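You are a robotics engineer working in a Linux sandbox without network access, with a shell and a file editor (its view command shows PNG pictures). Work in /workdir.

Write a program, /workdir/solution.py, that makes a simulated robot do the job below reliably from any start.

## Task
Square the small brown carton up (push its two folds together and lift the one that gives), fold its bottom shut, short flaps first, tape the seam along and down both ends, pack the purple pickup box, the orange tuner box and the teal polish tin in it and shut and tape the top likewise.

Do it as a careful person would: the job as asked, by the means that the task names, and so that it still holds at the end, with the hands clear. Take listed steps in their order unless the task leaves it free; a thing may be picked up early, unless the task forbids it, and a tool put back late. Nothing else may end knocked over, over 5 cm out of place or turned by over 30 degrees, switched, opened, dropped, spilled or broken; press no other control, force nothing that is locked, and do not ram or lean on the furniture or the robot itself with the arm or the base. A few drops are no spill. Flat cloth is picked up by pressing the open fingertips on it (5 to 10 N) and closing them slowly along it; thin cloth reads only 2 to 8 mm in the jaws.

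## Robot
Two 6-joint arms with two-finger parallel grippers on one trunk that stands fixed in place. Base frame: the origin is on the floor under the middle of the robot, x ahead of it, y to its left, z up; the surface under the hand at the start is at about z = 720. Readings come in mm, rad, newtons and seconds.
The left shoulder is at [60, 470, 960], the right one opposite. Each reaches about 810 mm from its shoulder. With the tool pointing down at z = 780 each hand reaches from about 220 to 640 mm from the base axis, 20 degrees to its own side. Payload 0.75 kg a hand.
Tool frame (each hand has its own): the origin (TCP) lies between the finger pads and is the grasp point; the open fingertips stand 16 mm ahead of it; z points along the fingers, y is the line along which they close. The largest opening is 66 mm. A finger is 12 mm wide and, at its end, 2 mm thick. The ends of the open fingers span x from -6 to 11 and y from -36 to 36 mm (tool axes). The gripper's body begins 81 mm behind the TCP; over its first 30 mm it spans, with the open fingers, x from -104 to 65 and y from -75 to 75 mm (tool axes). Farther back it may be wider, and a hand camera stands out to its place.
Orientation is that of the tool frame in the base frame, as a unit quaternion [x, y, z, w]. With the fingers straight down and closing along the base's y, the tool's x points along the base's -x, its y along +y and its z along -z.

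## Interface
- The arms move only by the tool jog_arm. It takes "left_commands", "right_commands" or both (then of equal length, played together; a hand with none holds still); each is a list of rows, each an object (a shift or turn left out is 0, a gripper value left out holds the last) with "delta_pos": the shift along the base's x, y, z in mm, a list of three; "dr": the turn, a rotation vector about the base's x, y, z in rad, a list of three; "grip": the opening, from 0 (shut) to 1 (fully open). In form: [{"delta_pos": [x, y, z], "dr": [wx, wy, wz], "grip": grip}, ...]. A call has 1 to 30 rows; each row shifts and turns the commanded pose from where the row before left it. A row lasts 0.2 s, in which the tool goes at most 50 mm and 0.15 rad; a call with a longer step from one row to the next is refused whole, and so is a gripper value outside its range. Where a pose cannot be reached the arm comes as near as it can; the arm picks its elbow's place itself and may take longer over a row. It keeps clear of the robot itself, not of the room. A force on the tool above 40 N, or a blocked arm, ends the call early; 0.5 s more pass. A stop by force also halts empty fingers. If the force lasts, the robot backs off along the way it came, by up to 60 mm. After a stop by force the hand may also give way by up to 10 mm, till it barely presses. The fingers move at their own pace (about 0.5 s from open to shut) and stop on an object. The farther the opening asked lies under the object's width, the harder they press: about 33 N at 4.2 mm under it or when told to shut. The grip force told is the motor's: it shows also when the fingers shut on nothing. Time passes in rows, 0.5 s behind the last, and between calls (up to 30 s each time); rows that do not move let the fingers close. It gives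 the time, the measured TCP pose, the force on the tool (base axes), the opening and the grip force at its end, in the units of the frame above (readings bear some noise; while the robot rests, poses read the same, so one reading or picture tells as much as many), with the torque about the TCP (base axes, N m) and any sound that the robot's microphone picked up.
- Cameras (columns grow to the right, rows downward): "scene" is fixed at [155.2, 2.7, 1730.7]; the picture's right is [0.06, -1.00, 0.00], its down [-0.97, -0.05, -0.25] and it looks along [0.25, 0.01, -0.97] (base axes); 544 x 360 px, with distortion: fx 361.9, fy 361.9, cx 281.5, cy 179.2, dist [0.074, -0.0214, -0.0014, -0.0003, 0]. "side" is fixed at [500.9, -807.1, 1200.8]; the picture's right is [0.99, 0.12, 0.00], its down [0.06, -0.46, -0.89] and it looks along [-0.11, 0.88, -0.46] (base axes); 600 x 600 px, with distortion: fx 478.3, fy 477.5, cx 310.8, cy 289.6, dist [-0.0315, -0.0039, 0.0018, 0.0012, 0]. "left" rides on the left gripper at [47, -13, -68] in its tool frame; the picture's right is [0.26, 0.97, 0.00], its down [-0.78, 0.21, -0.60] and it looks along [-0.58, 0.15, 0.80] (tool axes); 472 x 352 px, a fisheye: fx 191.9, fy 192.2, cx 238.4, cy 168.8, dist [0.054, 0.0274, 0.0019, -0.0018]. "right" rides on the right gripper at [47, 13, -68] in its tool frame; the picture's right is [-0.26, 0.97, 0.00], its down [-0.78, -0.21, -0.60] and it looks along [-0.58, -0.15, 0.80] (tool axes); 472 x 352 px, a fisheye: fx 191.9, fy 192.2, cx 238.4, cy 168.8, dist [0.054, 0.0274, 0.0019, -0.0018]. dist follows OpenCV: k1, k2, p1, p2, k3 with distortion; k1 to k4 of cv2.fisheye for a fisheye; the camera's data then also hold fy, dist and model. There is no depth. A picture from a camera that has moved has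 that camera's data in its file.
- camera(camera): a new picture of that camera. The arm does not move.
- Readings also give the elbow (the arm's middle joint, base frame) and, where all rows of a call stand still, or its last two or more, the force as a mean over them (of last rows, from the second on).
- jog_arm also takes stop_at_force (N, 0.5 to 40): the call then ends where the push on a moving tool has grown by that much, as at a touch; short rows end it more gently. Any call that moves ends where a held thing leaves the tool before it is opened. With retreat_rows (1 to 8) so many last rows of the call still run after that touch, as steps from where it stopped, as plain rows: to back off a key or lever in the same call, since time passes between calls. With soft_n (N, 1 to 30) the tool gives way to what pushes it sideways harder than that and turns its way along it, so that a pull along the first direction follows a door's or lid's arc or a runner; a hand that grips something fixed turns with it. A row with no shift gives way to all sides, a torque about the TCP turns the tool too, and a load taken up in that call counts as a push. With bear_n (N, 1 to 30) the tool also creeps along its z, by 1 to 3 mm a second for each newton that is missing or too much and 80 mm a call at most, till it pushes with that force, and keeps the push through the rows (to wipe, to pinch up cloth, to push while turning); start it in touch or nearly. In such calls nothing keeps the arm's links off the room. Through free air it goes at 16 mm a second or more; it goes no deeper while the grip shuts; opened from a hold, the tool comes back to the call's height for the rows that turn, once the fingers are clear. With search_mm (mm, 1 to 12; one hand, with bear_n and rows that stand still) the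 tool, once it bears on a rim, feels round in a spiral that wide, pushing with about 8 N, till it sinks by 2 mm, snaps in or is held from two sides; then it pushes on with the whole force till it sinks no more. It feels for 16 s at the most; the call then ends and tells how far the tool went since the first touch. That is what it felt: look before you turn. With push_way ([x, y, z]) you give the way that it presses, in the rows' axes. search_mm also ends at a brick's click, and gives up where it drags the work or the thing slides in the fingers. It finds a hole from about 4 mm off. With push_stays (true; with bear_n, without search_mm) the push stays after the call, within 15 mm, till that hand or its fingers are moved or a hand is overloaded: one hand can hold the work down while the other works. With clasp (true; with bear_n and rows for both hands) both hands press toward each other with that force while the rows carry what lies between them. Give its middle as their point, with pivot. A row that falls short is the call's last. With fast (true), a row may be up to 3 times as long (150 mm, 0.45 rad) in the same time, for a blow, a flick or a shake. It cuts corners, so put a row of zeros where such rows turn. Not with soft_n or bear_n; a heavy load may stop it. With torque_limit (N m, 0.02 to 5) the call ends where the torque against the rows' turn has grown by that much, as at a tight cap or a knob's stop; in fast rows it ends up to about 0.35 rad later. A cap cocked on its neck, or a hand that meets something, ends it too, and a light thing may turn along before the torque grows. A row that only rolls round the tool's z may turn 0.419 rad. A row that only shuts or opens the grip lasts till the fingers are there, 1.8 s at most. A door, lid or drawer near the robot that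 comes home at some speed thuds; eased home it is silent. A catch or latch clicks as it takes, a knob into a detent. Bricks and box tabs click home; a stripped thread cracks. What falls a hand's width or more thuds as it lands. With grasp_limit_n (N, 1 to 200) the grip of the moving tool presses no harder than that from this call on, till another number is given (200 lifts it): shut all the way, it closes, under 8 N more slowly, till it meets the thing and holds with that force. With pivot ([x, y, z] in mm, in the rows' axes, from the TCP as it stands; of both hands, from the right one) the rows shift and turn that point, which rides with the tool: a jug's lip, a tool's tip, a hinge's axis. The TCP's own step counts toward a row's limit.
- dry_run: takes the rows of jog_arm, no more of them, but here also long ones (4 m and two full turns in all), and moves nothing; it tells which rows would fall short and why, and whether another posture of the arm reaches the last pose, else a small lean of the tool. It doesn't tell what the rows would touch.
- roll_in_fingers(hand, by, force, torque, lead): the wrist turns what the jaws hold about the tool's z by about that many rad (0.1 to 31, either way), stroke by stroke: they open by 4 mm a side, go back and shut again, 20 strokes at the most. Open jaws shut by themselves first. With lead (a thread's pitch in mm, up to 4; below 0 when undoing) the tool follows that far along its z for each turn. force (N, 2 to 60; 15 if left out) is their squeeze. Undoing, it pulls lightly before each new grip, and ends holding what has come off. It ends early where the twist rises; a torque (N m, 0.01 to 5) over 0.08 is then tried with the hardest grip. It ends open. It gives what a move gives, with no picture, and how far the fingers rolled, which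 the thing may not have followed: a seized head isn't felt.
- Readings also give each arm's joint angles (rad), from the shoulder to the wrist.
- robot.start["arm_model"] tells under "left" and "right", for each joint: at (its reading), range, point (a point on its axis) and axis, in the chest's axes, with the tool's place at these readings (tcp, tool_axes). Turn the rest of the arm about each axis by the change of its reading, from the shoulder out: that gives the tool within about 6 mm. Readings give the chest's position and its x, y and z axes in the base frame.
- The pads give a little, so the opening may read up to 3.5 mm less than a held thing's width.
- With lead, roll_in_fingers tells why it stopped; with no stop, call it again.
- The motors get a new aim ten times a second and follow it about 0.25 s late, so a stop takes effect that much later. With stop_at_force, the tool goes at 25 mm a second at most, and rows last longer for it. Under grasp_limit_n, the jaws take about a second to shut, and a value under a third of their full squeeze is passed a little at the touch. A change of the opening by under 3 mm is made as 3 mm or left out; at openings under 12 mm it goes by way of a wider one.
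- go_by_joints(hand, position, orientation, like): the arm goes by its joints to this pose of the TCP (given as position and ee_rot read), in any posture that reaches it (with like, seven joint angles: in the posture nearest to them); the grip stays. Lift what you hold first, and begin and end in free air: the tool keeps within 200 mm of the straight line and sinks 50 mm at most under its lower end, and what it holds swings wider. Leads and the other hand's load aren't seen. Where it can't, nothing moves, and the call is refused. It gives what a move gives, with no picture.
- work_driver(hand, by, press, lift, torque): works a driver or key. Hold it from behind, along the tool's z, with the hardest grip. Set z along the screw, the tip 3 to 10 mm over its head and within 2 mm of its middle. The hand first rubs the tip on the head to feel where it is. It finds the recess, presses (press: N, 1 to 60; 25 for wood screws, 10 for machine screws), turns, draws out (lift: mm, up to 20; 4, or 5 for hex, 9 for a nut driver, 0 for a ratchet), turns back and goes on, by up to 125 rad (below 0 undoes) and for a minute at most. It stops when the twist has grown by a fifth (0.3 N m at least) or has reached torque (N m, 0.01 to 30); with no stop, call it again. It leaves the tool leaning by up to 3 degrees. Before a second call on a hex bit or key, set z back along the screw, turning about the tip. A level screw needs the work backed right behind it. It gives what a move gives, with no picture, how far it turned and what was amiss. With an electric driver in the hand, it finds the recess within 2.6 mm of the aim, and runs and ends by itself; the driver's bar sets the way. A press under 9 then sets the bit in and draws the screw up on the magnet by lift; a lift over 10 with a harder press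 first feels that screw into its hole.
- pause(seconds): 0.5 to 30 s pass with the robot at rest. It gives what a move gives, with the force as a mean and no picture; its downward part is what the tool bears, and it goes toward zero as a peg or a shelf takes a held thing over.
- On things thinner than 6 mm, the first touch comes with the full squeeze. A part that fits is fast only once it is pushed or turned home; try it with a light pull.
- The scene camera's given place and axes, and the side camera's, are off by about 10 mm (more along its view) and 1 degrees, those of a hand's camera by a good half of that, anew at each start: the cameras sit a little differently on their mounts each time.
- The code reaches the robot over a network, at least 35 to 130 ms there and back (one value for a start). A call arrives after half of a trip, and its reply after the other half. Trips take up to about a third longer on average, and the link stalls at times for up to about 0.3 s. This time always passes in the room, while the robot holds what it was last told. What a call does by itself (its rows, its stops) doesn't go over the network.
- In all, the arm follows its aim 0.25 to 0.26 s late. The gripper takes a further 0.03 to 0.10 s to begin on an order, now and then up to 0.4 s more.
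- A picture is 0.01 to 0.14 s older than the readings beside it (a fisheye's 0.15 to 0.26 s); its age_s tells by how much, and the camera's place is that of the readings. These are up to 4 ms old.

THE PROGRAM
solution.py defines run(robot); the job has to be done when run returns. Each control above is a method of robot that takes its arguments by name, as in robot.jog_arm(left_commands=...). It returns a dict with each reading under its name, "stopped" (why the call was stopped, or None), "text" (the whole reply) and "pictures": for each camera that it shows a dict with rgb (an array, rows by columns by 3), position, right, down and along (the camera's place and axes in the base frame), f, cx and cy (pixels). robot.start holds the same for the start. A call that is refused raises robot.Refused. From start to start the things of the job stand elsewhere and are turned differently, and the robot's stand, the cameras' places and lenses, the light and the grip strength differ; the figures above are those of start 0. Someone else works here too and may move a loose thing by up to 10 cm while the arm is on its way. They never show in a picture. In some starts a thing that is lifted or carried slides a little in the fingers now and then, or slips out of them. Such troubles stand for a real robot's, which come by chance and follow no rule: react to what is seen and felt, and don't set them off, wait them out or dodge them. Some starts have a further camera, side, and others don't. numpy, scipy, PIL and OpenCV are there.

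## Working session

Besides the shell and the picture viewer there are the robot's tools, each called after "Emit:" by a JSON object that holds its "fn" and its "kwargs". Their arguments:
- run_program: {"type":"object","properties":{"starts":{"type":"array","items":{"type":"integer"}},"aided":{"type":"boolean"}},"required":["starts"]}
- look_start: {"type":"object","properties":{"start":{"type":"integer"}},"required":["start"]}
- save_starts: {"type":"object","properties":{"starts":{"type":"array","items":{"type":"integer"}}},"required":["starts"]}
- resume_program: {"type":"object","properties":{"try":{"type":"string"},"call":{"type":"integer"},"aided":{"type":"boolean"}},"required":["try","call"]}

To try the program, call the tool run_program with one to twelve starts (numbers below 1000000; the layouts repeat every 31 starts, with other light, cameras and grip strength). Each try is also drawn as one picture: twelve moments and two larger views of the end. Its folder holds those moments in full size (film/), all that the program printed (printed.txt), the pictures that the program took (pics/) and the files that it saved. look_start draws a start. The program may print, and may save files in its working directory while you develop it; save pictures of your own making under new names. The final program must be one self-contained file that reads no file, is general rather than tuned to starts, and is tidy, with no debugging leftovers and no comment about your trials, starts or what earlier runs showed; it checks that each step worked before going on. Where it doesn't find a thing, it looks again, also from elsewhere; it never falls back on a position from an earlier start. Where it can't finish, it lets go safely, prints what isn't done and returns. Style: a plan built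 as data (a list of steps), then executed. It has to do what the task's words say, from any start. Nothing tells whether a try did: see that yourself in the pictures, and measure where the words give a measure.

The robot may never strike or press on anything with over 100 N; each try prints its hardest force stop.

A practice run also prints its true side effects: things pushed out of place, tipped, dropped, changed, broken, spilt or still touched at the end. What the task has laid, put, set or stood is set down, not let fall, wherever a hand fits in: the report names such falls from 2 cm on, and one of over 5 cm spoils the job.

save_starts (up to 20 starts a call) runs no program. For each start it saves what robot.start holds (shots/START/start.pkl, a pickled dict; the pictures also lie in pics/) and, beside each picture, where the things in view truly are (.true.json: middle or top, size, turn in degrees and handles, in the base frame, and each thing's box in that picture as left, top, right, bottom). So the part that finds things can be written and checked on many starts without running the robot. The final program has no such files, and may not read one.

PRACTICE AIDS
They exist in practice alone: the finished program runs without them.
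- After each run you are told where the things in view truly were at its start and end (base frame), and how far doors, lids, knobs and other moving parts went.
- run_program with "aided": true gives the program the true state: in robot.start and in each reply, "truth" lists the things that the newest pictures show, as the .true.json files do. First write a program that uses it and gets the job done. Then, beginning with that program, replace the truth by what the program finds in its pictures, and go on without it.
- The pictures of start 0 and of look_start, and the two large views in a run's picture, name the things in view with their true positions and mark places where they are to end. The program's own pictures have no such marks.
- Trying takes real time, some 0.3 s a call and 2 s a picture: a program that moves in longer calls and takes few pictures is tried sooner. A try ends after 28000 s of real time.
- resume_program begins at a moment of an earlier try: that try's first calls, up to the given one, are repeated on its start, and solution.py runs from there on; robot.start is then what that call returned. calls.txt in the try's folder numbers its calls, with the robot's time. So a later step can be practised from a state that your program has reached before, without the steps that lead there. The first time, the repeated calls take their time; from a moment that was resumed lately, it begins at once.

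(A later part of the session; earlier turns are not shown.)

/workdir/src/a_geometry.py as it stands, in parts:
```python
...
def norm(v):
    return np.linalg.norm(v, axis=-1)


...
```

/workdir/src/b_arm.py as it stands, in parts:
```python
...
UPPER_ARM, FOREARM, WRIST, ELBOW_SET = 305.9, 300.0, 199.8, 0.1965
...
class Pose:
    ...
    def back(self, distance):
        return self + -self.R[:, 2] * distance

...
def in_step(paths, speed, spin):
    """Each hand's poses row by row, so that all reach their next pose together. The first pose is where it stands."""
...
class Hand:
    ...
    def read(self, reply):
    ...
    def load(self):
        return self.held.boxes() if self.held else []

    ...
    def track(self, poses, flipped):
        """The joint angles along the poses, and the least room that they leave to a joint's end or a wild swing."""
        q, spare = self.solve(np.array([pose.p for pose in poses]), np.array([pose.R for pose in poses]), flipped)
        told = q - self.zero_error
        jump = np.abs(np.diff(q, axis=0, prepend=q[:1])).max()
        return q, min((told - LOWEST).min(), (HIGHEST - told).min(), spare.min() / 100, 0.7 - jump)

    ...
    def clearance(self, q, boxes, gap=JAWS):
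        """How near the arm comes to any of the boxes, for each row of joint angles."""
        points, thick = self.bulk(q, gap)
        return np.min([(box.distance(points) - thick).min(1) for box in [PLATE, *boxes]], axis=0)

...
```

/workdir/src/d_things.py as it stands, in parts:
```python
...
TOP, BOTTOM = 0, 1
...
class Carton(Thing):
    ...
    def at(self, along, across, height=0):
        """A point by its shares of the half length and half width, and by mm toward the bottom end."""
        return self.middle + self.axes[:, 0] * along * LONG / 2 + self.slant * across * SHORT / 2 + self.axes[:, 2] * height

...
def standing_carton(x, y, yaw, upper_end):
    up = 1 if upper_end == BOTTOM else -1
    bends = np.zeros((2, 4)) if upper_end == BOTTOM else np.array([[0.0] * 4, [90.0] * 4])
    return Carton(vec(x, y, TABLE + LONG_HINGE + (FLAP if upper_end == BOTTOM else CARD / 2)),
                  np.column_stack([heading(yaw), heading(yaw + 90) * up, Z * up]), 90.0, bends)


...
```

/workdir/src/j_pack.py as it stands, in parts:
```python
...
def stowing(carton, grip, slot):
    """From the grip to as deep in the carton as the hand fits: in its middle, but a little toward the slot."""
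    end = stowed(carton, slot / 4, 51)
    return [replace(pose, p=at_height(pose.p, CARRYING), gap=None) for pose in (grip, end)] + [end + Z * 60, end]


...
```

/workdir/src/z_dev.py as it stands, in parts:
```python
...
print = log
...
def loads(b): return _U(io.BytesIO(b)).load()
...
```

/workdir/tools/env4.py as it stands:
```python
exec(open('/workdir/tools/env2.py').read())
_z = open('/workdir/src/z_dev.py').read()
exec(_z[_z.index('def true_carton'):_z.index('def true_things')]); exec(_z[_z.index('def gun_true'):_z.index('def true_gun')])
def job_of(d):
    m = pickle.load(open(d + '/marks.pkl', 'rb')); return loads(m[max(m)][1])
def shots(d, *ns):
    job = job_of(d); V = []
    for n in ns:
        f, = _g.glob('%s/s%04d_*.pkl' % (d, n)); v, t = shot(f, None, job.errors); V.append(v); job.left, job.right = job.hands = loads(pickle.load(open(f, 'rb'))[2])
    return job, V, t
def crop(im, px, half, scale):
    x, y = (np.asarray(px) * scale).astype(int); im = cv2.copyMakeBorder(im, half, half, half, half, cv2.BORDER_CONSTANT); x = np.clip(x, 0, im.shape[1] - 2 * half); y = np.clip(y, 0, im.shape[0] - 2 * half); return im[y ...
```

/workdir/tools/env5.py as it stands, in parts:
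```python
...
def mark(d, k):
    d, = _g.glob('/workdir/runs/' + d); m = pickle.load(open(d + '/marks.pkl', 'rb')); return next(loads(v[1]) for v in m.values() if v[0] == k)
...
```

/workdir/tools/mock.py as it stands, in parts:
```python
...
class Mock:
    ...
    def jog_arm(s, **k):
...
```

```bash
cd /workdir; awk '$1>=595' runs/084_start67/log.txt | cut -c1-170 | head -50; echo; awk '$1>=437' runs/084_start77/log.txt | cut -c1-170 | head -60
```

```text
597  look carton m0.58 n223 err [-2 -1 1] th0 [0 -1 1 3] C[422 -203 772] d-53 th87
599  look purple m0.73 n28 err [-2 0 1]
599 == 9 pack the orange box t1117
604  look orange m0.71 n36 err [-3 -1 0]
609  look orange m0.71 n36 err [-3 -1 0]
609  spot [284 -47 38] (0, 0, 0) 1.71 0.07
614  look orange m0.68 n85 err [-3 0 1]
616  look orange m0.59 n73 err [-3 0 1]
620 astride l e[2 -4 22] f[-1 0 2] o66 in [1 6 36] C [-350 151] z [729.0, 774.0] tilt 0 dy0 C[423 -203] d-52 
620 pack the orange box: a finger has landed on the orange box
620 TROUBLE [('pack', 2444), ('pass_on', 2398), ('pick', 2352)] [(555, 'purple pickup box'), (591, 'purple pickup box')]
625  l e[2 -4 22] f[0 0 2] r e[-5 -3 -5] f[0 0 1] C[423 -203 772] d-52 th87 B[90 0 90 90]
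630  look carton m0.58 n224 err [-2 -2 0] th0 [0 -1 1 2] C[422 -203 772] d-53 th87
635  look orange m0.71 n36 err [-3 -1 0]
640  look orange m0.70 n36 err [-3 -1 0]
640  spot [284 -47 38] (0, 0, 0) 1.69 0.07
645  look orange m0.67 n91 err [-3 0 0]
647  look orange m0.65 n73 err [-2 0 0]
651 astride l e[-1 0 20] f[-1 2 0] o66 in [0 2 35] C [-350 151] z [729.0, 774.0] tilt 0 dy1 C[423 -203] d-52 
651 pack the orange box: a finger has landed on the orange box
651 TROUBLE [('pack', 2444), ('pass_on', 2398), ('pick', 2352)] [(555, 'purple pickup box'), (591, 'purple pickup box')]
656  l e[0 0 19] f[0 1 0] r e[-3 -1 -7] f[0 0 0] C[423 -203 772] d-52 th87 B[90 0 90 90]
661  look carton m0.56 n225 err [-2 -2 0] th-1 [0 -1 1 2] C[422 -203 772] d-52 th87
666  look orange m0.70 n36 err [-3 -1 0]
671  look orange m0.71 n36 err [-3 -1 0]
671  spot [284 -47 38] (0, 0, 0) 1.67 0.07
676  look orange m0.69 n91 err [-3 0 0]
678  look orange m0.60 n73 err [-2 0 0]
682 astride l e[1 3 19] f[-2 2 2] o66 in [2 -1 34] C [-350 151] z [729.0, 774.0] tilt 0 dy1 C[423 -203] d-52 
682 pack the orange box: a finger has landed on the orange box
682 TROUBLE [('pack', 2444), ('pass_on', 2398), ('pick', 2352)] [(555, 'purple pickup box'), (591, 'purple pickup box')]
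687  l e[1 3 19] f[-2 1 1] r e[0 -2 -11] f[-1 0 0] C[423 -203 772] d-52 th87 B[90 0 90 90]
692  look carton m0.56 n224 err [-2 -2 0] th-1 [0 -1 1 2] C[422 -203 772] d-52 th87
697  look orange m0.70 n36 err [-3 -1 0]
702  look orange m0.70 n36 err [-3 -1 0]
702  spot [284 -47 38] (0, 0, 0) 1.68 0.07
707  look orange m0.68 n90 err [-3 0 0]
709  look orange m0.62 n73 err [-2 -1 0]
713 astride l e[1 -1 20] f[0 1 2] o66 in [1 3 35] C [-350 151] z [729.0, 774.0] tilt 0 dy1 C[423 -203] d-52 
713 pack the orange box: a finger has landed on the orange box
713 TROUBLE [('pack', 2444), ('pass_on', 2398), ('pick', 2352)] [(555, 'purple pickup box'), (591, 'purple pickup box')]
718  l e[1 -1 20] f[0 1 2] r e[0 -2 -10] f[0 0 0] C[423 -203 772] d-52 th87 B[90 0 90 90]
720 FAILED Trouble('gave up') [] [(555, 'purple pickup box'), (591, 'purple pickup box')]
725  l e[28 -32 52] f[3 0 1] r e[1 -2 -9] f[-1 0 0] C[422 -203 772] d-52 th87

437  look carton m0.60 n196 err [1 -1 -1] th0 [0 0 0 2] C[365 -58 772] d-66 th87
437 == 8 pack the purple box t869
443  look carton m0.60 n135 err [1 -2 -1] th0 [-1 0 2 1] C[365 -58 772] d-66 th87 B[0 90 90 90]
447 near l e[0 2 -2] f[-3 2 1] o40 r e[-2 -1 -5] f[-2 -2 1] o39 C[365 -57 772] d-66 th87
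448 shoved l e[2 2 -4] f[-4 10 4] o40 r e[-2 -5 -4] f[0 -5 0] o39 C[421 -192 773] d-52 th87
456  look carton m0.61 n218 err [-2 -1 -1] th0 [1 -1 -2 2] C[418 -193 772] d-54 th86
460  look purple m0.82 n30 err [3 -2 0]
464  look purple m0.82 n30 err [3 -2 0]
464  spot [295 80 268] (180, 0, 0) 0.00 0.16
469  look purple m0.66 n91 err [3 1 -1]
471  look purple m0.63 n86 err [2 1 -1]
475 astride l e[3 -9 21] f[0 -3 17] o66 in [3 2 25] C [-197 228] z [729.0, 785.0] tilt 19 dy2 C[418 -193] d-53 
475 pack the purple box: a finger has landed on the purple box
475 TROUBLE [('pack', 2444), ('pass_on', 2398), ('pick', 2352)] 
480  l e[3 -9 21] f[1 -4 16] r e[-2 0 1] f[0 0 0] C[418 -193 773] d-53 th87
485  look carton m0.62 n217 err [-2 0 -1] th0 [2 0 -3 2] C[418 -193 772] d-53 th87
489  look purple m0.81 n30 err [3 -2 -1]
493  look purple m0.82 n30 err [3 -2 -1]
493  spot [295 80 268] (180, 0, 0) 0.00 0.17
498  look purple m0.62 n90 err [3 0 -1]
500  look purple m0.62 n86 err [2 1 -1]
504 astride l e[-1 2 -3] f[0 0 1] o66 in [1 -2 9] C [-201 230] z [729.0, 769.0] tilt 0 dy1 C[418 -193] d-53 
505 held l e[-2 1 -4] f[-2 1 3] o54 in [1 2 9] C [-204 232] z [729.0, 769.0] tilt 0 dy1 C[418 -193] d-53 
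509 low l e[-3 3 -4] f[3 -4 -6] o54 in [-3 2 9] C [-299 62] z [725.0, 771.0] tilt 3 dy1 C[418 -193] d-53 
512 down l e[1 -3 3] f[-2 5 5] o54 in [-3 2 9] C [-297 61] z [720.0, 760.0] tilt 0 dy2 C[418 -193] d-53 
513 open l e[1 -3 3] f[0 0 -1] o66 in [-3 2 9] C [-297 61] z [720.0, 760.0] tilt 0 dy2 C[418 -193] d-53 
520  look purple m0.70 n54 err [3 -1 -2]
524  look purple m0.66 n54 err [3 -1 -2]
529  look purple m0.53 n130 err [4 -1 -2]
531  look purple m0.34 n100 err [3 0 -3]
535 astride r e[7 8 23] f[-3 -12 20] o66 in [26 6 30] C [-309 77] z [720.0, 760.0] tilt 0 dy1 C[418 -193] d-53 
535 pack the purple box: a finger has landed on the purple box
535 TROUBLE [('pack', 2449), ('pick', 2352)] [(535, 'purple pickup box')]
540  l e[-1 -4 5] f[1 0 0] r e[7 9 23] f[-4 -10 19] C[418 -193 772] d-53 th87
546  look carton m0.62 n217 err [-2 -1 -1] th0 [2 0 -2 2] C[418 -193 772] d-53 th86
550  look purple m0.71 n54 err [4 -1 -2]
554  look purple m0.71 n54 err [4 -1 -2]
560  look purple m0.52 n132 err [4 -1 -1]
562  look purple m0.34 n101 err [3 0 -1]
565 astride r e[1 0 -2] f[-3 -5 1] o66 in [23 5 4] C [-308 73] z [720.0, 760.0] tilt 0 dy0 C[418 -193] d-53 
566 held r e[1 1 -2] f[-1 -3 2] o54 in [25 0 4] C [-306 77] z [720.0, 760.0] tilt 0 dy-2 C[418 -193] d-53 
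567  ! stopped in row 13 (right hand): the arm was blocked; the commanded pose is now the measured one 
567 pack the purple box: stopped in row 13 (right hand): the arm was blocked; the commanded pose is now the measured one
567 TROUBLE [('pack', 2451), ('move', 353), ('send', 348)] [(535, 'purple pickup box')]
572  l e[2 -5 11] f[2 -1 1] r e[0 0 0] f[-2 -5 -2] o54 C[418 -193 772] d-53 th87
575 low r e[-1 1 0] f[-1 0 -1] o54 in [25 -1 3] C [-307 76] z [731.0, 772.0] tilt 1 dy-1 C[418 -193] d-53 
578 down r e[1 2 4] f[-1 -1 2] o54 in [25 0 4] C [-310 80] z [720.0, 763.0] tilt 2 dy-2 C[418 -193] d-53 
579 open r e[2 3 4] f[-1 -1 0] o66 in [26 1 5] C [-310 80] z [720.0, 760.0] tilt 0 dy-2 C[418 -193] d-53 
584  look carton m0.61 n217 err [-2 0 -1] th0 [2 0 -3 2] C[418 -193 772] d-54 th86
588  look purple m0.75 n54 err [4 -1 -2]
592  look purple m0.77 n54 err [4 -2 -2]
598  look purple m0.51 n117 err [4 -1 -1]
600  look purple m0.38 n89 err [4 0 -1]
604 astride r e[-2 -1 2] f[-2 -5 2] o66 in [25 2 7] C [-310 80] z [720.0, 760.0] tilt 0 dy1 C[418 -193] d-53 
605 held r e[-2 0 2] f[-1 -3 2] o54 in [26 -1 7] C [-309 82] z [720.0, 760.0] tilt 0 dy-1 C[418 -193] d-53 
606  ! stopped in row 6 (right hand): the arm was blocked; the commanded pose is now the measured one 
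606 pack the purple box: stopped in row 6 (right hand): the arm was blocked; the commanded pose is now the measured one
606 TROUBLE [('pack', 2451), ('move', 353), ('send', 348)] [(535, 'purple pickup box')]
611  l e[2 -3 9] f[0 0 0] r e[0 0 -1] f[1 2 -2] o54 C[418 -193 772] d-53 th87
616 low r e[-3 -1 -5] f[0 -2 -3] o54 in [25 0 7] C [-310 79] z [727.0, 768.0] tilt 0 dy0 C[418 -193] d-53 
```

```bash
cd /workdir; cat src/b_arm.py
```

```text
# ---------------------------------------------------------------------------------------------------------------------
# The arms: kinematics, bulk and motion. Poses are true ones; the joints' zero errors are taken out on the way in and out.
# ---------------------------------------------------------------------------------------------------------------------
UPPER_ARM, FOREARM, WRIST, ELBOW_SET = 305.9, 300.0, 199.8, 0.1965
LOWEST, HIGHEST = vec(-3.0, -1.76, 0.09, -3.0, -1.78, -3.0), vec(3.0, 1.168, 3.05, 3.0, 2.145, 3.0)
STIFFNESS = vec(75, 265, 227, 40, 120, 11) * 1000
FRICTION = np.radians([0.2, 0.73, 0.5, 0.2, 0.2, 0.2])
JAWS = 66.0
TIP, TIP_LOW, TIP_HIGH = vec(2.5, 0, 16), vec(9, 0, 16), vec(-4, 0, 16)
PLATE = Box(vec(-60, 0, 777), np.eye(3), vec(480, 1300, 114))


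class Trouble(Exception):
    """A step went wrong in a way that a fresh attempt may mend."""


@dataclass
class Pose:
    """A pose of the tool, with the opening in mm and the force that it is to exert at a point of the tool."""
    p: np.ndarray
    R: np.ndarray
    gap: float = None
    force: np.ndarray = (0, 0, 0)
    contact: np.ndarray = (0, 0, 0)

    @classmethod
    def touching(cls, point, R, contact=TIP, gap=None, force=(0, 0, 0)):
        return cls(point - R @ contact, R, gap, force, contact)

    def __add__(self, shift):
        return replace(self, p=self.p + shift)

    def back(self, distance):
        return self + -self.R[:, 2] * distance

    def point(self, local=None):
        return self.p + self.R @ (self.contact if local is None else local)

    def toward(self, other, share):
        """The pose so far along the straight way of the other's point of contact."""
        a, b = self.point(other.contact), other.point()
        return Pose.touching(a + (b - a) * share, rotation(turn_between(self.R, other.R) * share) @ self.R, other.contact,
                             other.gap, np.multiply(self.force, 1 - share) + np.multiply(other.force, share))

    def turned(self, axis, angle, about):
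        return replace(self, p=about + turn(axis, angle) @ (self.p - about), R=turn(axis, angle) @ self.R)


def in_step(paths, speed, spin):
    """Each hand's poses row by row, so that all reach their next pose together. The first pose is where it stands."""
    rows = {hand: path[:1] for hand, path in paths.items()}
    for i in range(1, max(map(len, paths.values()))):
        legs = {hand: (rows[hand][-1], path[min(i, len(path) - 1)]) for hand, path in paths.items()}
        seconds = max(max(norm(b.p - a.p) / speed, norm(turn_between(a.R, b.R)) / spin,
                          norm(np.subtract(b.force, a.force)) * 2 / speed) for a, b in legs.values())
        count = max(1, int(np.ceil(seconds / 0.2 - 0.01)))
        for hand, (a, b) in legs.items():
            rows[hand] += [a.toward(b, share) for share in np.arange(1, count + 1) / count]
    return rows


def spin(axis, angles):
    """Matrices of turns, in radians, about the y axis (1) or the z axis (2)."""
    i, j = (axis + 1) % 3, (axis + 2) % 3
    m = np.zeros(np.shape(angles) + (3, 3))
    m[..., axis, axis], m[..., i, i], m[..., j, j] = 1, np.cos(angles), np.cos(angles)
    m[..., j, i], m[..., i, j] = np.sin(angles), -np.sin(angles)
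    return m


def gripper_parts(gap, side):
    """Corner points, in the tool's axes, of the fingers, the rail, the two cameras and the motor."""
    def block(xs, ys, zs):
        return list(product(xs, ys, zs))

    fingers = [sum((block((2.5 - w, 2.5 + w), (s * gap / 2, s * (gap / 2 + t)), [z])
                    for z, w, t in ((16, 6.5, 2), (-17, 17, 12), (-50, 28, 22), (-81, 28, 30))), []) for s in (1, -1)]
    mount = [(x, y, z) for x, z in ((-101, -96), (-63, -113), (-111, -117), (-73, -140), (-30, -140)) for y in (-22, 22)]
    return [np.array(part, float) for part in (
        *fingers, block((-35, 35), (-75, -25, 25, 75), (-81, -111)), mount,
        block((29, 65), (-13 * side - 18, -13 * side + 18), (-50, -86)), block((-32, 32), (-35, 35), (-125, -170)))]


class Hand:
    def __init__(self, name):
        self.name, self.side = name, 1 if name == 'left' else -1
        self.shoulder = vec(60, 470 * self.side, 960)
        self.zero_error, self.mount_error, self.bias, self.sag = np.zeros(6), np.zeros(6), np.zeros(3), np.zeros(3)
        self.reading = self.at = self.joints = self.force = self.gap = None
        self.goal = self.sent = self.aim = self.lag = None
        self.holds = self.held = self.source = None

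    def read(self, reply):
        def value(key):
            return np.array(reply[f'{self.name}_{key}'], float)

        self.reading = Pose(value('position'), Rotation.from_quat(value('ee_rot')).as_matrix())
        self.joints = value('joint angles')[[0, 1, 3, 4, 5, 6]] + self.zero_error
        self.force, self.gap = value('ft_force'), float(value('opening'))
        true, told = self.pose(self.joints), self.pose(self.joints - self.zero_error)
        self.at = Pose(self.reading.p + true.p - told.p - self.bias, true.R @ told.R.T @ self.reading.R)

    def halt(self, sent=None):
        """Go on from where the hand stands, after a move that did not run to its end."""
        self.goal, self.sent, self.aim, self.lag = self.at, sent or self.reading, self.joints, np.zeros(6)

    @property
    def miss(self):
        """How far the point of contact lies from where it was sent."""
        return self.at.point(self.goal.contact) - self.goal.point()

    @property
    def load(self):
        return self.held.boxes() if self.held else []

    def learn(self, error):
        """Take the readings to be off by so much more, as a touch or a look has shown."""
        self.bias, self.at, self.goal = self.bias + error, self.at + -error, self.goal + -error

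    def links(self, q):
        """Elbow, wrist, TCP and the axes of forearm, wrist and tool at the joint angles."""
        base = spin(2, -self.side * q[..., 0])
        elbow = self.shoulder + (base @ spin(1, q[..., 1] + ELBOW_SET))[..., 2] * UPPER_ARM
        forearm = base @ spin(1, q[..., 1] + q[..., 2])
        wrist, rolled = elbow + forearm[..., 2] * FOREARM, forearm @ spin(2, -self.side * q[..., 3])
        tool = rolled @ spin(1, q[..., 4]) @ spin(2, -self.side * q[..., 5])
        return elbow, wrist, wrist + tool[..., 2] * WRIST, forearm, rolled, tool

    def pose(self, q):
        links = self.links(q)
        return Pose(links[2], links[5])

    def solve(self, places, axes, flipped):
        """Joint angles for a run of poses, with the wrist bent one way or the other, and the reach left over in mm."""
        w = places - axes[..., 2] * WRIST - self.shoulder
        toward, span = np.arctan2(w[:, 1], w[:, 0]), norm(w)
        bend = np.arccos(np.clip((span ** 2 - UPPER_ARM ** 2 - FOREARM ** 2) / (2 * UPPER_ARM * FOREARM), -1, 0.995))
        lift = np.arctan2(norm(w[:, :2]), w[:, 2]) - np.arctan2(FOREARM * np.sin(bend), UPPER_ARM + FOREARM * np.cos(bend))
        m = (spin(2, toward) @ spin(1, lift + bend)).transpose(0, 2, 1) @ axes
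        s = -1 if flipped else 1
        q = np.column_stack([-self.side * toward, lift - ELBOW_SET, bend + ELBOW_SET,
                             -self.side * np.arctan2(s * m[:, 1, 2], s * m[:, 0, 2]),
                             s * np.arccos(np.clip(m[:, 2, 2], -1, 1)),
                             -self.side * np.arctan2(s * m[:, 2, 1], -s * m[:, 2, 0])])
        return np.unwrap(q, axis=0), 600 - span

    def joints_near(self, pose, near):
        options = [self.solve(pose.p[None], pose.R[None], flipped)[0][0] for flipped in (False, True)]
        return min((near + wrap(q - near, 2 * np.pi) for q in options), key=lambda q: np.abs(q - near).sum())

    def track(self, poses, flipped):
        """The joint angles along the poses, and the least room that they leave to a joint's end or a wild swing."""
        q, spare = self.solve(np.array([pose.p for pose in poses]), np.array([pose.R for pose in poses]), flipped)
        told = q - self.zero_error
        jump = np.abs(np.diff(q, axis=0, prepend=q[:1])).max()
        return q, min((told - LOWEST).min(), (HIGHEST - told).min(), spare.min() / 100, 0.7 - jump)

    def bulk(self, q, gap=JAWS):
        """Points on the gripper, its load and the forearm for each row of joint angles, and how thick each is."""
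        elbow, wrist, tcp, _, _, tool = self.links(q)
        local = np.concatenate(gripper_parts(gap, self.side) + [box.corners() for box in self.load])
        arm = [wrist + (elbow - wrist) * share for share in np.linspace(0, 1, 6)]
        points = np.concatenate([tcp[:, None] + local @ tool.transpose(0, 2, 1), np.stack(arm, 1)], 1)
        return points, np.r_[np.zeros(len(local)), np.full(6, 42)]

    def clearance(self, q, boxes, gap=JAWS):
        """How near the arm comes to any of the boxes, for each row of joint angles."""
        points, thick = self.bulk(q, gap)
        return np.min([(box.distance(points) - thick).min(1) for box in [PLATE, *boxes]], axis=0)

    def boxes(self, q=None):
        """The gripper, its load and the forearm as obstacles for the other arm."""
        elbow, wrist, tcp, forearm, _, tool = self.links(self.joints if q is None else q)
        parts = [Box((part.max(0) + part.min(0)) / 2, np.eye(3), np.ptp(part, axis=0))
                 for part in gripper_parts(20 if self.held else JAWS, self.side)]
        return [Box(tcp + tool @ box.middle, tool @ box.axes, box.size) for box in parts + self.load] + [
            Box((elbow + wrist) / 2, forearm, vec(80, 80, FOREARM + 80))]

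    def give(self, q, goal):
        """How far the soft joints yield to the goal's force and to the weight of the load."""
        elbow, wrist, _, forearm, rolled, tool = self.links(q)
        axes = [-self.side * Z, forearm[:, 1], forearm[:, 1], -self.side * forearm[:, 2], rolled[:, 1], -self.side * tool[:, 2]]
        pivots = np.array([self.shoulder, self.shoulder, elbow, wrist, wrist, wrist])
        moments = np.cross(goal.point() - pivots, goal.force)
        if self.held:
            moments += np.cross(goal.point(self.held.middle) - pivots, Z * self.held.weight)
        return (moments * axes).sum(1) / STIFFNESS

    def commands(self, goals):
        """What to ask for so that the arm passes through the goals with their forces, despite softness and friction."""
        q, asked = self.joints, []
        for goal in goals:
            q = self.joints_near(goal + (self.bias + self.sag), q)
            aim = q + self.give(q, goal)
            self.goal, self.aim, self.lag = goal, aim, np.clip(self.lag + 8 * (aim - self.aim), -FRICTION, FRICTION)
            told = aim + self.lag - self.zero_error
            asked.append(replace(self.pose(told + np.clip(told.clip(LOWEST, HIGHEST) - told, -0.06, 0.06)), gap=goal.gap))
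        return asked


class Rig:
    """Both arms. Moves take a dict from a hand to a pose or a list of poses."""

    def __init__(self, robot):
        self.robot, self.left, self.right = robot, Hand('left'), Hand('right')
        self.hands, self.reply, self.sounds = (self.left, self.right), robot.start, ''
        for hand in self.hands:
            hand.read(robot.start)
            hand.halt()

    def other(self, hand):
        return self.right if hand is self.left else self.left

    def call(self, name, **arguments):
        reply = getattr(self.robot, name)(**arguments)
        if 'left_position' in reply:
            self.reply = reply
            for hand in self.hands:
                hand.read(reply)
        self.sounds += ' '.join(re.findall(r'heard: (.*)', reply['text']))
        return reply

    def wait(self, seconds):
        self.call('pause', seconds=seconds)

    def send(self, commands, **options):
        """Play commanded poses, a row each. True if a touch that was asked for ended the move."""
        rows = in_step({hand: [hand.sent, *poses] for hand, poses in commands.items()}, 245, 42)
        for first in range(0, len(rows[next(iter(rows))]) - 1, 30):
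            parts = {hand: poses[first:first + 31] for hand, poses in rows.items()}
            reply = self.call('jog_arm', **options, **{f'{hand.name}_commands': [
                {'delta_pos': (b.p - a.p).tolist(), 'dr': np.radians(turn_between(a.R, b.R)).tolist(),
                 **({} if b.gap is None else {'grip': float(np.clip(b.gap / JAWS, 0, 1))})}
                for a, b in zip(part, part[1:])] for hand, part in parts.items()})
            short = re.search(r'out of reach[^\n]*?row (\d+)', reply['text'])
            touched = re.search(r'row (\d+).*as was asked', reply['stopped'] or '')
            brushed = re.search(r'row (\d+) \((\w+) hand.*left the tool', reply['stopped'] or '')
            if brushed and not getattr(self, brushed[2]).holds:
                for hand in parts:
                    hand.sent = hand.reading
                return self.send({hand: poses[first + int(brushed[1]):] for hand, poses in rows.items()}, **options)
            for hand, part in parts.items():
                if touched:
                    a, b = part[int(touched[1]) - 1:][:2]
                    way = unit(b.p - a.p)
                    hand.halt(Pose(a.p + way * ((hand.reading.p - a.p) @ way), b.R))
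                elif reply['stopped'] or f'{hand.name} hand out of reach' in reply['text']:
                    hand.halt()
                elif short:
                    hand.halt(part[int(short[1])])
                else:
                    hand.sent = part[-1]
            if touched:
                return True
            if reply['stopped'] or short:
                raise Trouble(reply['stopped'] or 'a pose was out of reach')
        return False

    def move(self, goals, speed=150, spin=35, **options):
        paths = {hand: [hand.goal, *(poses if isinstance(poses, list) else [poses])] for hand, poses in goals.items()}
        return self.send({hand: hand.commands(rows[1:]) for hand, rows in in_step(paths, speed, spin).items()}, **options)

    def shift(self, shifts, **options):
        return self.move({hand: replace(hand.goal + by, gap=None, force=(0, 0, 0)) for hand, by in shifts.items()}, **options)

    def grip(self, gaps, **options):
        self.send({hand: [replace(hand.sent, gap=gap)] for hand, gap in gaps.items()}, **options)

    def let_go(self, hand, gap):
        hand.holds = hand.held = None
        self.grip({hand: gap})

    def settle(self, goals, within=2.0, rounds=2, **options):
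        """Move, then take up the sag that the readings show."""
        self.move(goals, **options)
        for _ in range(rounds):
            off = {hand: replace(hand.goal, gap=None) for hand in goals if norm(hand.miss) > within}
            if not off:
                break
            for hand in off:
                hand.sag = np.clip(hand.sag - hand.miss, -30, 30)
            self.move(off)

    def release(self, *hands):
        """Stop pushing, and stay where the hands are."""
        for hand in hands:
            hand.sag = np.zeros(3)
        self.move({hand: hand.at for hand in hands}, speed=60)

    def touch(self, hand, way, expected, beyond=12, force=3):
        """Feel along the way for something that should lie so far ahead. A stop well short of it is only friction."""
        start = hand.at.p
        for _ in range(3):
            self.shift({hand: way * 2.5}, speed=12)
            if not self.shift({hand: way * (expected + beyond - (hand.at.p - start) @ way)}, speed=12, stop_at_force=force):
                return False
            if (hand.at.p - start) @ way > expected - 8:
                break
            force += 1.5
        return True

    def feel(self, hand, pose, way=-Z):
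        """Move on till the hand touches as it would in the pose, and learn from that where it is."""
        if not self.touch(hand, way, (pose.p - hand.at.p) @ way):
            raise Trouble(f'the {hand.name} hand does not touch where it should')
        hand.learn(way * ((hand.at.p - pose.p) @ way))

    def routes(self, hand, goal, boxes):
        """Ways by the joints to the goal's joint angles, with the shoulder drawn back more or less, the best first."""
        boxes, found = [*boxes, *self.other(hand).boxes(), Box(vec(500, 0, TABLE - 50), np.eye(3), vec(2e3, 3e3, 100))], []
        for lifts in product((0, 0.14, 0.3, 0.5), repeat=2):
            stops = [q - vec(0, lift, 0, 0, 0, 0) for q, lift in zip((hand.joints, goal), lifts)]
            legs = [np.linspace(a, b, int(np.abs(b - a).max() / 0.09) + 2)
                    for a, b in zip([hand.joints, *stops], [*stops, goal])]
            room = hand.clearance(np.concatenate(legs), boxes)
            gone = np.cumsum(np.abs(np.diff(np.concatenate(legs), axis=0, prepend=[hand.joints])).max(1))
            wanted = np.minimum(np.minimum(room[0] - 4 + gone * 60, room[-1] - 4 + (gone[-1] - gone) * 60), 40)
            flips = stops[0][4] * stops[1][4] < 0
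            fault = max(0, (wanted - room).max(), flips * (70 - hand.clearance(legs[1], boxes).min()) / 2)
            found.append((fault + 4 * sum(lifts), fault, flips, legs))
        return [route[1:] for route in sorted(found, key=lambda route: route[0])]

    def swing(self, hand, goal, boxes, gap=None, speed=220):
        """Go through free air to the goal's joint angles."""
        hand.learn(-hand.bias)
        hand.sag, hand.goal = np.zeros(3), hand.at
        for fault, flips, legs in self.routes(hand, goal, boxes)[:6]:
            if fault > 28:
                break
            out, across, back = [[replace(hand.pose(q), gap=gap) for q in leg[1:]] for leg in legs]
            if not flips:
                self.move({hand: out + across + back}, speed, 40)
                return
            self.move({hand: out}, speed, 40)
            told = legs[1][-1] - hand.zero_error
            try:
                reply = self.call('go_by_joints', hand=hand.name, position=hand.pose(told).p.tolist(),
                                  orientation=Rotation.from_matrix(hand.pose(told).R).as_quat().tolist(),
                                  like=np.insert(told, 2, 0).tolist())
            except self.robot.Refused:
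                continue
            hand.halt(None if reply['stopped'] else hand.pose(told))
            if reply['stopped']:
                raise Trouble(reply['stopped'])
            self.move({hand: back}, speed, 40)
            return
        raise Trouble(f'the {hand.name} arm finds no free way')
```

```bash
cd /workdir; grep -E '^(61[3-9]|620)\b' runs/084_start67/calls.txt | cut -c1-260; echo;  grep -E '^(56[5-7])\b' runs/084_start77/calls.txt | cut -c1-260; ls runs/084_start67 | grep s06[12]; cat tools/raw.py
```

```text
613 1132.5 s camera
614 1132.6 s camera
615 1133.7 s pause
616 1133.8 s camera
617 1135.0 s jog_arm
618 1135.7 s jog_arm
619 1136.5 s jog_arm
620 1137.8 s jog_arm

565 1030.5 s jog_arm
566 1032.1 s jog_arm
567 1035.3 s jog_arm
s0612_scene.pkl
s0613_side.pkl
s0614_left.pkl
s0616_left.pkl
s0622_scene.pkl
s0623_side.pkl
s0624_left.pkl
s0625_right.pkl
s0629_scene.pkl
"""raw.py RUN n... : the saved pictures side by side"""
import sys, glob, pickle, numpy as np, cv2
ims = []
for n in sys.argv[2:]:
    f, = glob.glob('/workdir/runs/%s/s%04d_*.pkl' % (sys.argv[1], int(n))); p, t, _ = pickle.load(open(f, 'rb')); im = p['rgb']; ims.append(cv2.resize(im, (im.shape[1] * 400 // im.shape[0], 400)))
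    for k, v in t.items():
        if 'gun' in k: print(n, k, v['centre'], v['yaw'], v['tilt'], v.get('foot_top_z'), 'seen at', v['n'])
cv2.imwrite('/workdir/view/m.png', np.hstack(ims)[..., ::-1])
```

```bash
cd /workdir; python3 tools/raw.py 084_start67 622 623 624 >/dev/null; cat tools/env5.py | head -60
```

```text
exec(open('/workdir/tools/env4.py').read())
def log(*a): print(*a)
def sh(*a): pass
rg = ri = rs = sh
def mark(d, k):
    d, = _g.glob('/workdir/runs/' + d); m = pickle.load(open(d + '/marks.pkl', 'rb')); return next(loads(v[1]) for v in m.values() if v[0] == k)
def why(h, P, job, *but):
    st = in_step({h: P}, 200, 50)[h]; q, room = max((h.track(st, f) for f in (0, 1)), key=lambda r: r[1]); cl = h.clearance(q, job.obstacles('carton', *but), max(p.gap or 0 for p in P))
    k = int(np.argmax([norm(p.force) for p in st]))
    return 'room%.2f cl%d@%d/%d str%d jump%.2f q5[%d %d]' % (room, cl.min(), cl.argmin(), len(cl), norm(h.pose(q[k] + h.give(q[k], st[k])).p - h.pose(q[k]).p), np.abs(np.diff(q, axis=0)).max(), *np.degrees([q[:, 4].min(), q[:, 4].max()]))
```

View /workdir/view/m.png

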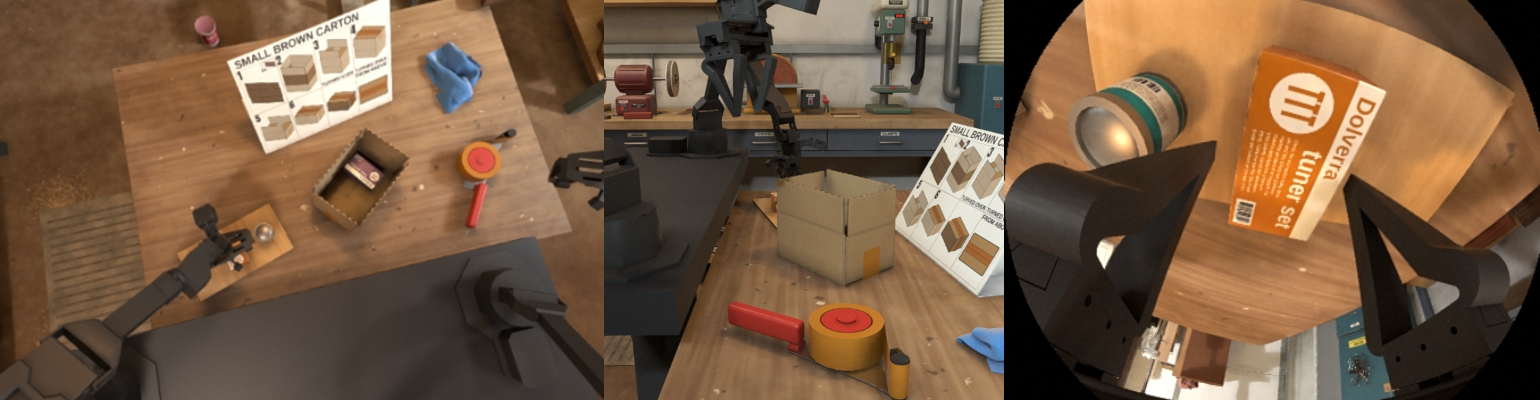

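```bash
cd /workdir; cat > /tmp/a.py <<'E'
exec(open('/workdir/tools/env5.py').read())
for d,ns,i in (('084_start67',(614,616,624,647,655),0),('084_start77',(560,562,572,611),1)):
  for n in ns:
    f,=_g.glob('/workdir/runs/%s/s%04d_*.pkl'%(d,n)); p,t,hs=pickle.load(open(f,'rb')); h=loads(hs)[i]
    print(n,'goal',h.goal.p.round(),'at',h.at.p.round(),'sent',h.sent.p.round(),'read',h.reading.p.round(),'sag',h.sag.round(),'q',np.round(h.joints-h.zero_error,2), 'cl', h.clearance(h.joints[None],[]).round())
E
python3 /tmp/a.py; awk '$1>=606' runs/084_start77/log.txt | cut -c1-170 | tail -n 8
```

```text
614 goal [325. 165. 831.] at [349. 140. 879.] sent [320. 160. 825.] read [347. 132. 880.] sag [0. 0. 0.] q [0.9 0.3 1.7 0.  1.  1.1] cl [134.]
616 goal [325. 165. 831.] at [349. 140. 878.] sent [320. 160. 825.] read [347. 132. 879.] sag [0. 0. 0.] q [0.9 0.3 1.7 0.  1.  1.1] cl [133.]
624 goal [325. 166. 766.] at [327. 162. 788.] sent [299. 185. 734.] read [327. 156. 789.] sag [-28.  27. -30.] q [ 0.9  0.4  1.9 -0.   0.6  1.1] cl [78.]
647 goal [325. 165. 831.] at [352. 138. 879.] sent [320. 160. 825.] read [350. 130. 880.] sag [0. 0. 0.] q [0.9 0.4 1.7 0.  1.  1.1] cl [136.]
655 goal [326. 166. 766.] at [325. 166. 785.] sent [298. 186. 734.] read [325. 160. 786.] sag [-29.  28. -30.] q [ 0.9  0.4  1.9 -0.   0.6  1.1] cl [76.]
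560 goal [297.  91. 814.] at [291.  89. 802.] sent [294. 100. 812.] read [290.  95. 803.] sag [0. 0. 0.] q [ 1.1  0.8  1.2  0.2  0.7 -0.5] cl [45.]
562 goal [297.  91. 814.] at [291.  89. 802.] sent [294. 100. 812.] read [290.  96. 803.] sag [0. 0. 0.] q [ 1.1  0.8  1.2  0.2  0.7 -0.5] cl [45.]
572 goal [322.  65. 859.] at [322.  65. 859.] sent [320.  73. 860.] read [320.  73. 860.] sag [ 3.  7. 14.] q [ 1.1  0.8  0.9  0.1  1.1 -0.3] cl [100.]
611 goal [294. 111. 777.] at [294. 111. 776.] sent [292. 118. 778.] read [292. 118. 778.] sag [-0. -0.  1.] q [ 1.1  1.   0.9  0.2  0.9 -0.5] cl [40.]
606 pack the purple box: stopped in row 6 (right hand): the arm was blocked; the commanded pose is now the measured one
606 TROUBLE [('pack', 2451), ('move', 353), ('send', 348)] [(535, 'purple pickup box')]
611  l e[2 -3 9] f[0 0 0] r e[0 0 -1] f[1 2 -2] o54 C[418 -193 772] d-53 th87
616 low r e[-3 -1 -5] f[0 -2 -3] o54 in [25 0 7] C [-310 79] z [727.0, 768.0] tilt 0 dy0 C[418 -193] d-53 
619 down r e[0 0 3] f[-2 -6 2] o54 in [25 0 7] C [-308 78] z [720.0, 760.0] tilt 0 dy0 C[418 -193] d-53 
620 open r e[1 0 4] f[-3 -7 1] o66 in [26 1 7] C [-308 78] z [720.0, 760.0] tilt 0 dy0 C[418 -193] d-53 
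622 FAILED Trouble('gave up') [] [(535, 'purple pickup box')]
627  l e[1 -2 9] f[1 0 1] r e[1 6 14] f[2 0 2] C[418 -193 772] d-54 th86
```

```bash
cd /workdir; cat > /tmp/a.py <<'E'
exec(open('/workdir/tools/env5.py').read())
for f in sorted(_g.glob('/workdir/runs/084_start67/s*_scene.pkl')):
    p,t,hs=pickle.load(open(f,'rb')); H=loads(hs)
    n=int(f.split('/')[-1][1:5])
    if 440<n<612: print(n,*[(h.reading.p-h.sent.p).round() for h in H], end='; ')
E
python3 /tmp/a.py; echo; awk '$1>=500 && $1<=560' runs/084_start67/log.txt | cut -c1-150 | grep -v look
```

```text
443 [7. 2. 8.] [-4. -0. -6.]; 468 [ 5. -2.  9.] [-3.  1. -5.]; 473 [1. 2. 4.] [-3.  0.  1.]; 483 [ 7. -2.  9.] [-2.  3. -5.]; 488 [ 7.  0. 10.] [-6.  1. -2.]; 506 [ 5. -1.  8.] [-1.  1. -0.]; 512 [-1.  2.  4.] [-1. -1. -1.]; 525 [ 6. -1.  7.] [-0. -1. -8.]; 528 [ 6. -1.  7.] [-0. -0. -8.]; 532 [ 6. -1.  7.] [-0. -0. -7.]; 537 [ 6.  0. 12.] [ 0. -1. -6.]; 559 [ 33. -30.  53.] [-0. -1. -5.]; 564 [ 32. -30.  54.] [-0. -1. -6.]; 569 [ 31. -30.  53.] [-0. -5. -6.]; 596 [ 32. -30.  52.] [ 2. -3. -4.]; 599 [ 32. -31.  53.] [ 1. -3. -5.]; 602 [ 32. -30.  53.] [ 1. -3. -5.]; 607 [ 31. -29.  52.] [ 0. -3. -5.]; 
500 low l e[1 -1 3] f[-5 13 1] o0 r e[2 -4 0] f[3 -12 2] o40 C[357 -140 802] d-71 th87
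501 down l e[2 0 3] f[-6 14 2] o0 r e[0 -3 3] f[0 -15 8] o40 C[355 -140 772] d-70 th87
502 eased l e[0 2 -1] f[-1 0 0] o0 r e[1 -1 2] f[-1 1 -1] o40 C[354 -137 772] d-70 th87
507 == 8 pack the purple box t986
517 near l e[3 2 -2] f[-4 4 1] o40 r e[-2 -3 -5] f[-2 -3 2] o40 C[354 -138 772] d-70 th87
518 shoved l e[2 2 -2] f[-5 10 3] o40 r e[0 -6 -6] f[-1 -5 2] o40 C[419 -195 772] d-53 th87
534  spot [295 -25 -25] (0, 0, 0) 1.72 0.53
544 astride l e[-1 -1 0] f[0 0 2] o66 in [-6 0 12] C [-432 174] z [729.0, 769.0] tilt 0 dy0 C[418 -194] d-54 
545 held l e[-1 -1 0] f[1 0 3] o54 in [-6 1 11] C [-433 175] z [729.0, 769.0] tilt 0 dy0 C[418 -194] d-54 
549 low l e[1 0 20] f[2 -1 29] o54 in [-1 4 11] C [-199 5] z [745.0, 799.0] tilt 7 dy1 C[412 -186] d-54 
554 down l e[1 -2 4] f[3 -6 -4] o54 in [-1 4 12] C [-189 1] z [733.0, 803.0] tilt 16 dy3 C[417 -193] d-53 
555 open l e[1 -4 9] f[2 -4 -2] o66 in [4 9 44] C [-186 2] z [720.0, 760.0] tilt 0 dy4 C[417 -193] d-53 
```

```bash
cd /workdir; python3 tools/raw.py 084_start77 537 538 608 609 >/dev/null
```

```text
(no output)
```

View /workdir/view/m.png

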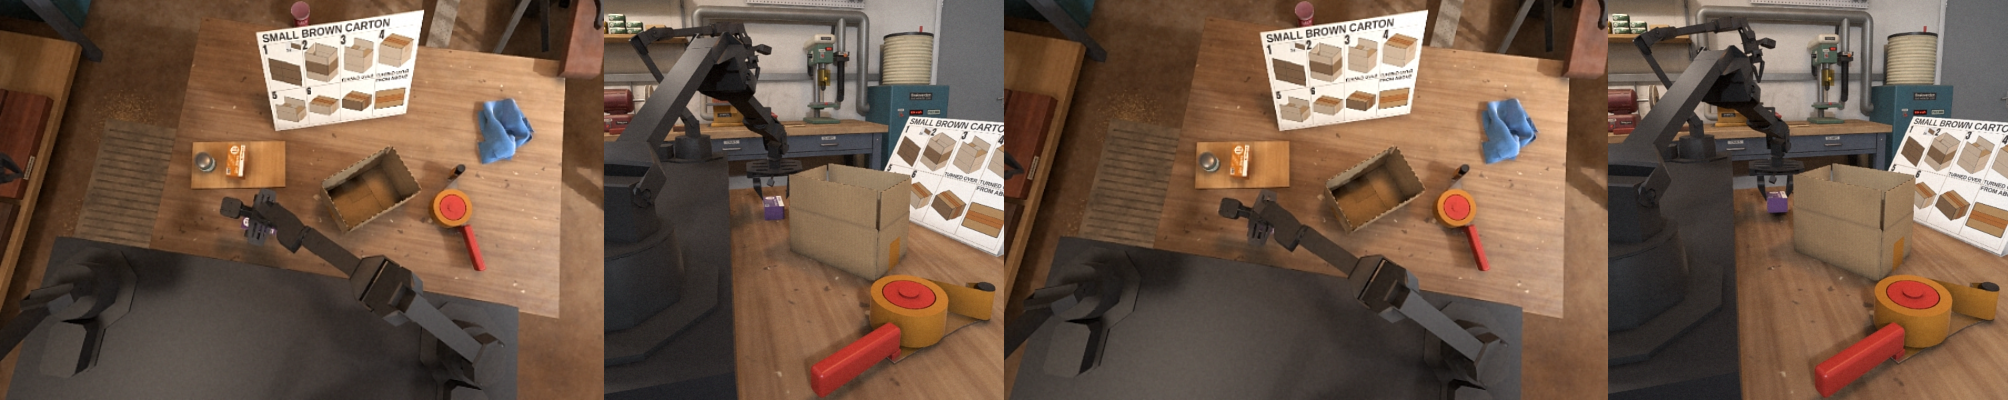

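```bash
cd /workdir; grep -h " spot " runs/08[234]_*/log.txt | awk '{print $3,$4,$5,$(NF-1),$NF}' | tr '\n' ';' ; echo; grep -c blocked runs/08[1234]_*/log.txt | grep -v ":0"; cat > /tmp/a.py <<'E'
exec(open('/workdir/tools/env5.py').read())
f,=_g.glob('/workdir/runs/084_start77/s0600_*.pkl'); p,t,hs=pickle.load(open(f,'rb')); h=loads(hs)[1]
job=mark('084_start77',8); c=standing_carton(418,-193,-53,TOP)
grip=h.goal.back(-65); P=stowing(c,grip,54)
st=in_step({h:[grip,*P[:2]]},120,35)[h]
q,room=h.track(st,False); print(room, h.zero_error.round(3))
for s,x in zip(st,q): print(s.p.round(), x.round(2), norm(s.p-s.R[:,2]*WRIST-h.shoulder).round())
E
python3 /tmp/a.py | head -14
```

```text
[295 10 230] 0.00 0.13;[295 10 230] 0.00 0.11;[295 45 0] 0.00 0.00;[295 10 230] 0.00 0.22;[295 10 230] 0.00 0.04;[295 45 0] 0.00 0.00;[295 10 50] 0.00 0.14;[295 10 50] 0.00 0.08;[295 45 0] 0.00 0.07;[295 10 50] 0.00 0.14;[295 10 50] 0.00 0.04;[295 45 0] 0.00 0.00;[295 45 0] 0.00 0.00;[295 45 0] 0.00 0.00;[295 10 230] 0.00 0.22;[295 10 230] 0.00 0.03;[295 45 0] 0.00 0.00;[278 -3 91] 0.08 0.16;[278 -3 271] 0.03 0.05;[289 10 0] 0.39 0.00;[295 45 75] 0.00 0.14;[295 10 75] 0.00 7.87;[295 10 75] 0.00 7.90;[295 10 75] 0.00 8.42;[295 10 75] 0.00 0.14;[295 10 75] 0.00 0.08;[295 10 75] 0.00 0.12;[295 45 0] 0.00 0.00;[295 10 75] 0.00 0.13;[295 10 75] 0.00 0.05;[295 45 300] 0.00 0.14;[295 10 75] 0.00 0.20;[295 10 75] 0.00 0.19;[295 45 0] 0.00 0.06;[295 45 0] 0.00 3.00;[295 45 0] 0.00 3.58;[295 10 75] 0.00 0.13;[295 10 75] 0.00 0.15;[295 45 0] 0.00 0.06;[385 28 208] 0.03 0.15;[385 36 214] 0.01 0.08;[408 58 0] 0.01 0.00;[408 58 0] 0.01 0.00;[408 58 0] 0.01 0.00;[295 10 75] 0.00 0.14;[295 10 75] 0.00 0.06;[295 45 0] 0.00 0.00;[295 10 255] 0.00 0.16;[295 10 255] 0.00 0.03;[295 45 0] 0.00 0.00;[295 -25 -25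] 1.72 0.53;[284 -47 38] 1.71 0.07;[284 -47 38] 1.69 0.07;[284 -47 38] 1.67 0.07;[284 -47 38] 1.68 0.07;[295 80 88] 0.00 0.16;[295 80 88] 0.00 0.06;[340 80 0] 0.00 0.00;[340 45 230] 0.00 0.13;[340 45 230] 0.00 0.10;[340 80 0] 0.00 0.00;[340 45 230] 0.00 0.22;[340 45 230] 0.00 0.04;[340 80 0] 0.00 0.00;[340 45 230] 0.00 0.56;[340 45 230] 0.00 0.13;[318 80 0] 0.00 0.00;[318 80 0] 0.00 0.00;[301 -8 180] 0.18 0.13;[295 -25 218] 0.05 0.04;[306 1 0] 0.49 0.00;[295 41 78] 0.00 0.13;[295 45 81] 0.00 0.08;[295 45 81] 0.00 0.39;[318 45 0] 0.00 0.07;[295 80 88] 0.00 0.15;[295 80 88] 0.00 0.06;[318 45 0] 0.00 0.00;[295 80 268] 0.00 0.16;[295 80 268] 0.00 0.17;[340 45 50] 0.00 0.14;[340 45 50] 0.00 0.04;[340 80 0] 0.00 0.12;
runs/083_start55/log.txt:6
runs/084_start69/log.txt:2
runs/084_start77/log.txt:4
0.05960982858020202 [-0.  0. -0. -0.  0.  0.]
[303. 123. 755.] [ 1.1  1.   0.9  0.2  0.8 -0.5] 564.0
[303. 123. 778.] [ 1.1  1.   0.9  0.2  0.8 -0.5] 564.0
[303. 123. 802.] [ 1.1  1.   0.9  0.2  0.8 -0.5] 564.0
[303. 123. 825.] [ 1.1  0.9  0.9  0.2  0.9 -0.4] 566.0
[303. 123. 848.] [ 1.1  0.9  0.9  0.2  0.9 -0.4] 568.0
[303. 123. 872.] [ 1.1  0.9  0.9  0.2  1.  -0.4] 571.0
[303. 123. 895.] [ 1.1  0.9  0.8  0.2  1.1 -0.4] 576.0
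[303. 123. 918.] [ 1.1  0.8  0.8  0.1  1.1 -0.4] 581.0
[303. 123. 942.] [ 1.1  0.8  0.7  0.1  1.2 -0.4] 587.0
[303. 123. 965.] [ 1.1  0.9  0.6  0.1  1.3 -0.4] 594.0
[313. 102. 965.] [ 1.1  0.8  0.8  0.1  1.2 -0.3] 579.0
[323.  81. 965.] [ 1.1  0.7  0.9  0.1  1.1 -0.3] 564.0
[332.  61. 965.] [ 1.1  0.6  1.1  0.1  1.1 -0.3] 550.0
```

```bash
cd /workdir; cat > solution.py <<'E'
import numpy as np
def run(robot):
    r = robot.start; print(r['right_position'], r['right_joint angles'], r['right_ft_force'], r['right_elbow'])
    for k in range(9):
        r = robot.jog_arm(right_commands=[{'delta_pos': [0, 0, 20]}])
        print(r['right_position'], r['right_joint angles'], r['right_ft_force'], r['stopped'], [l for l in r['text'].split('\n') if not l.startswith(('clock', 'left_', 'right_', 'chest', 'stops so'))])
E
```

```text
(no output)
```

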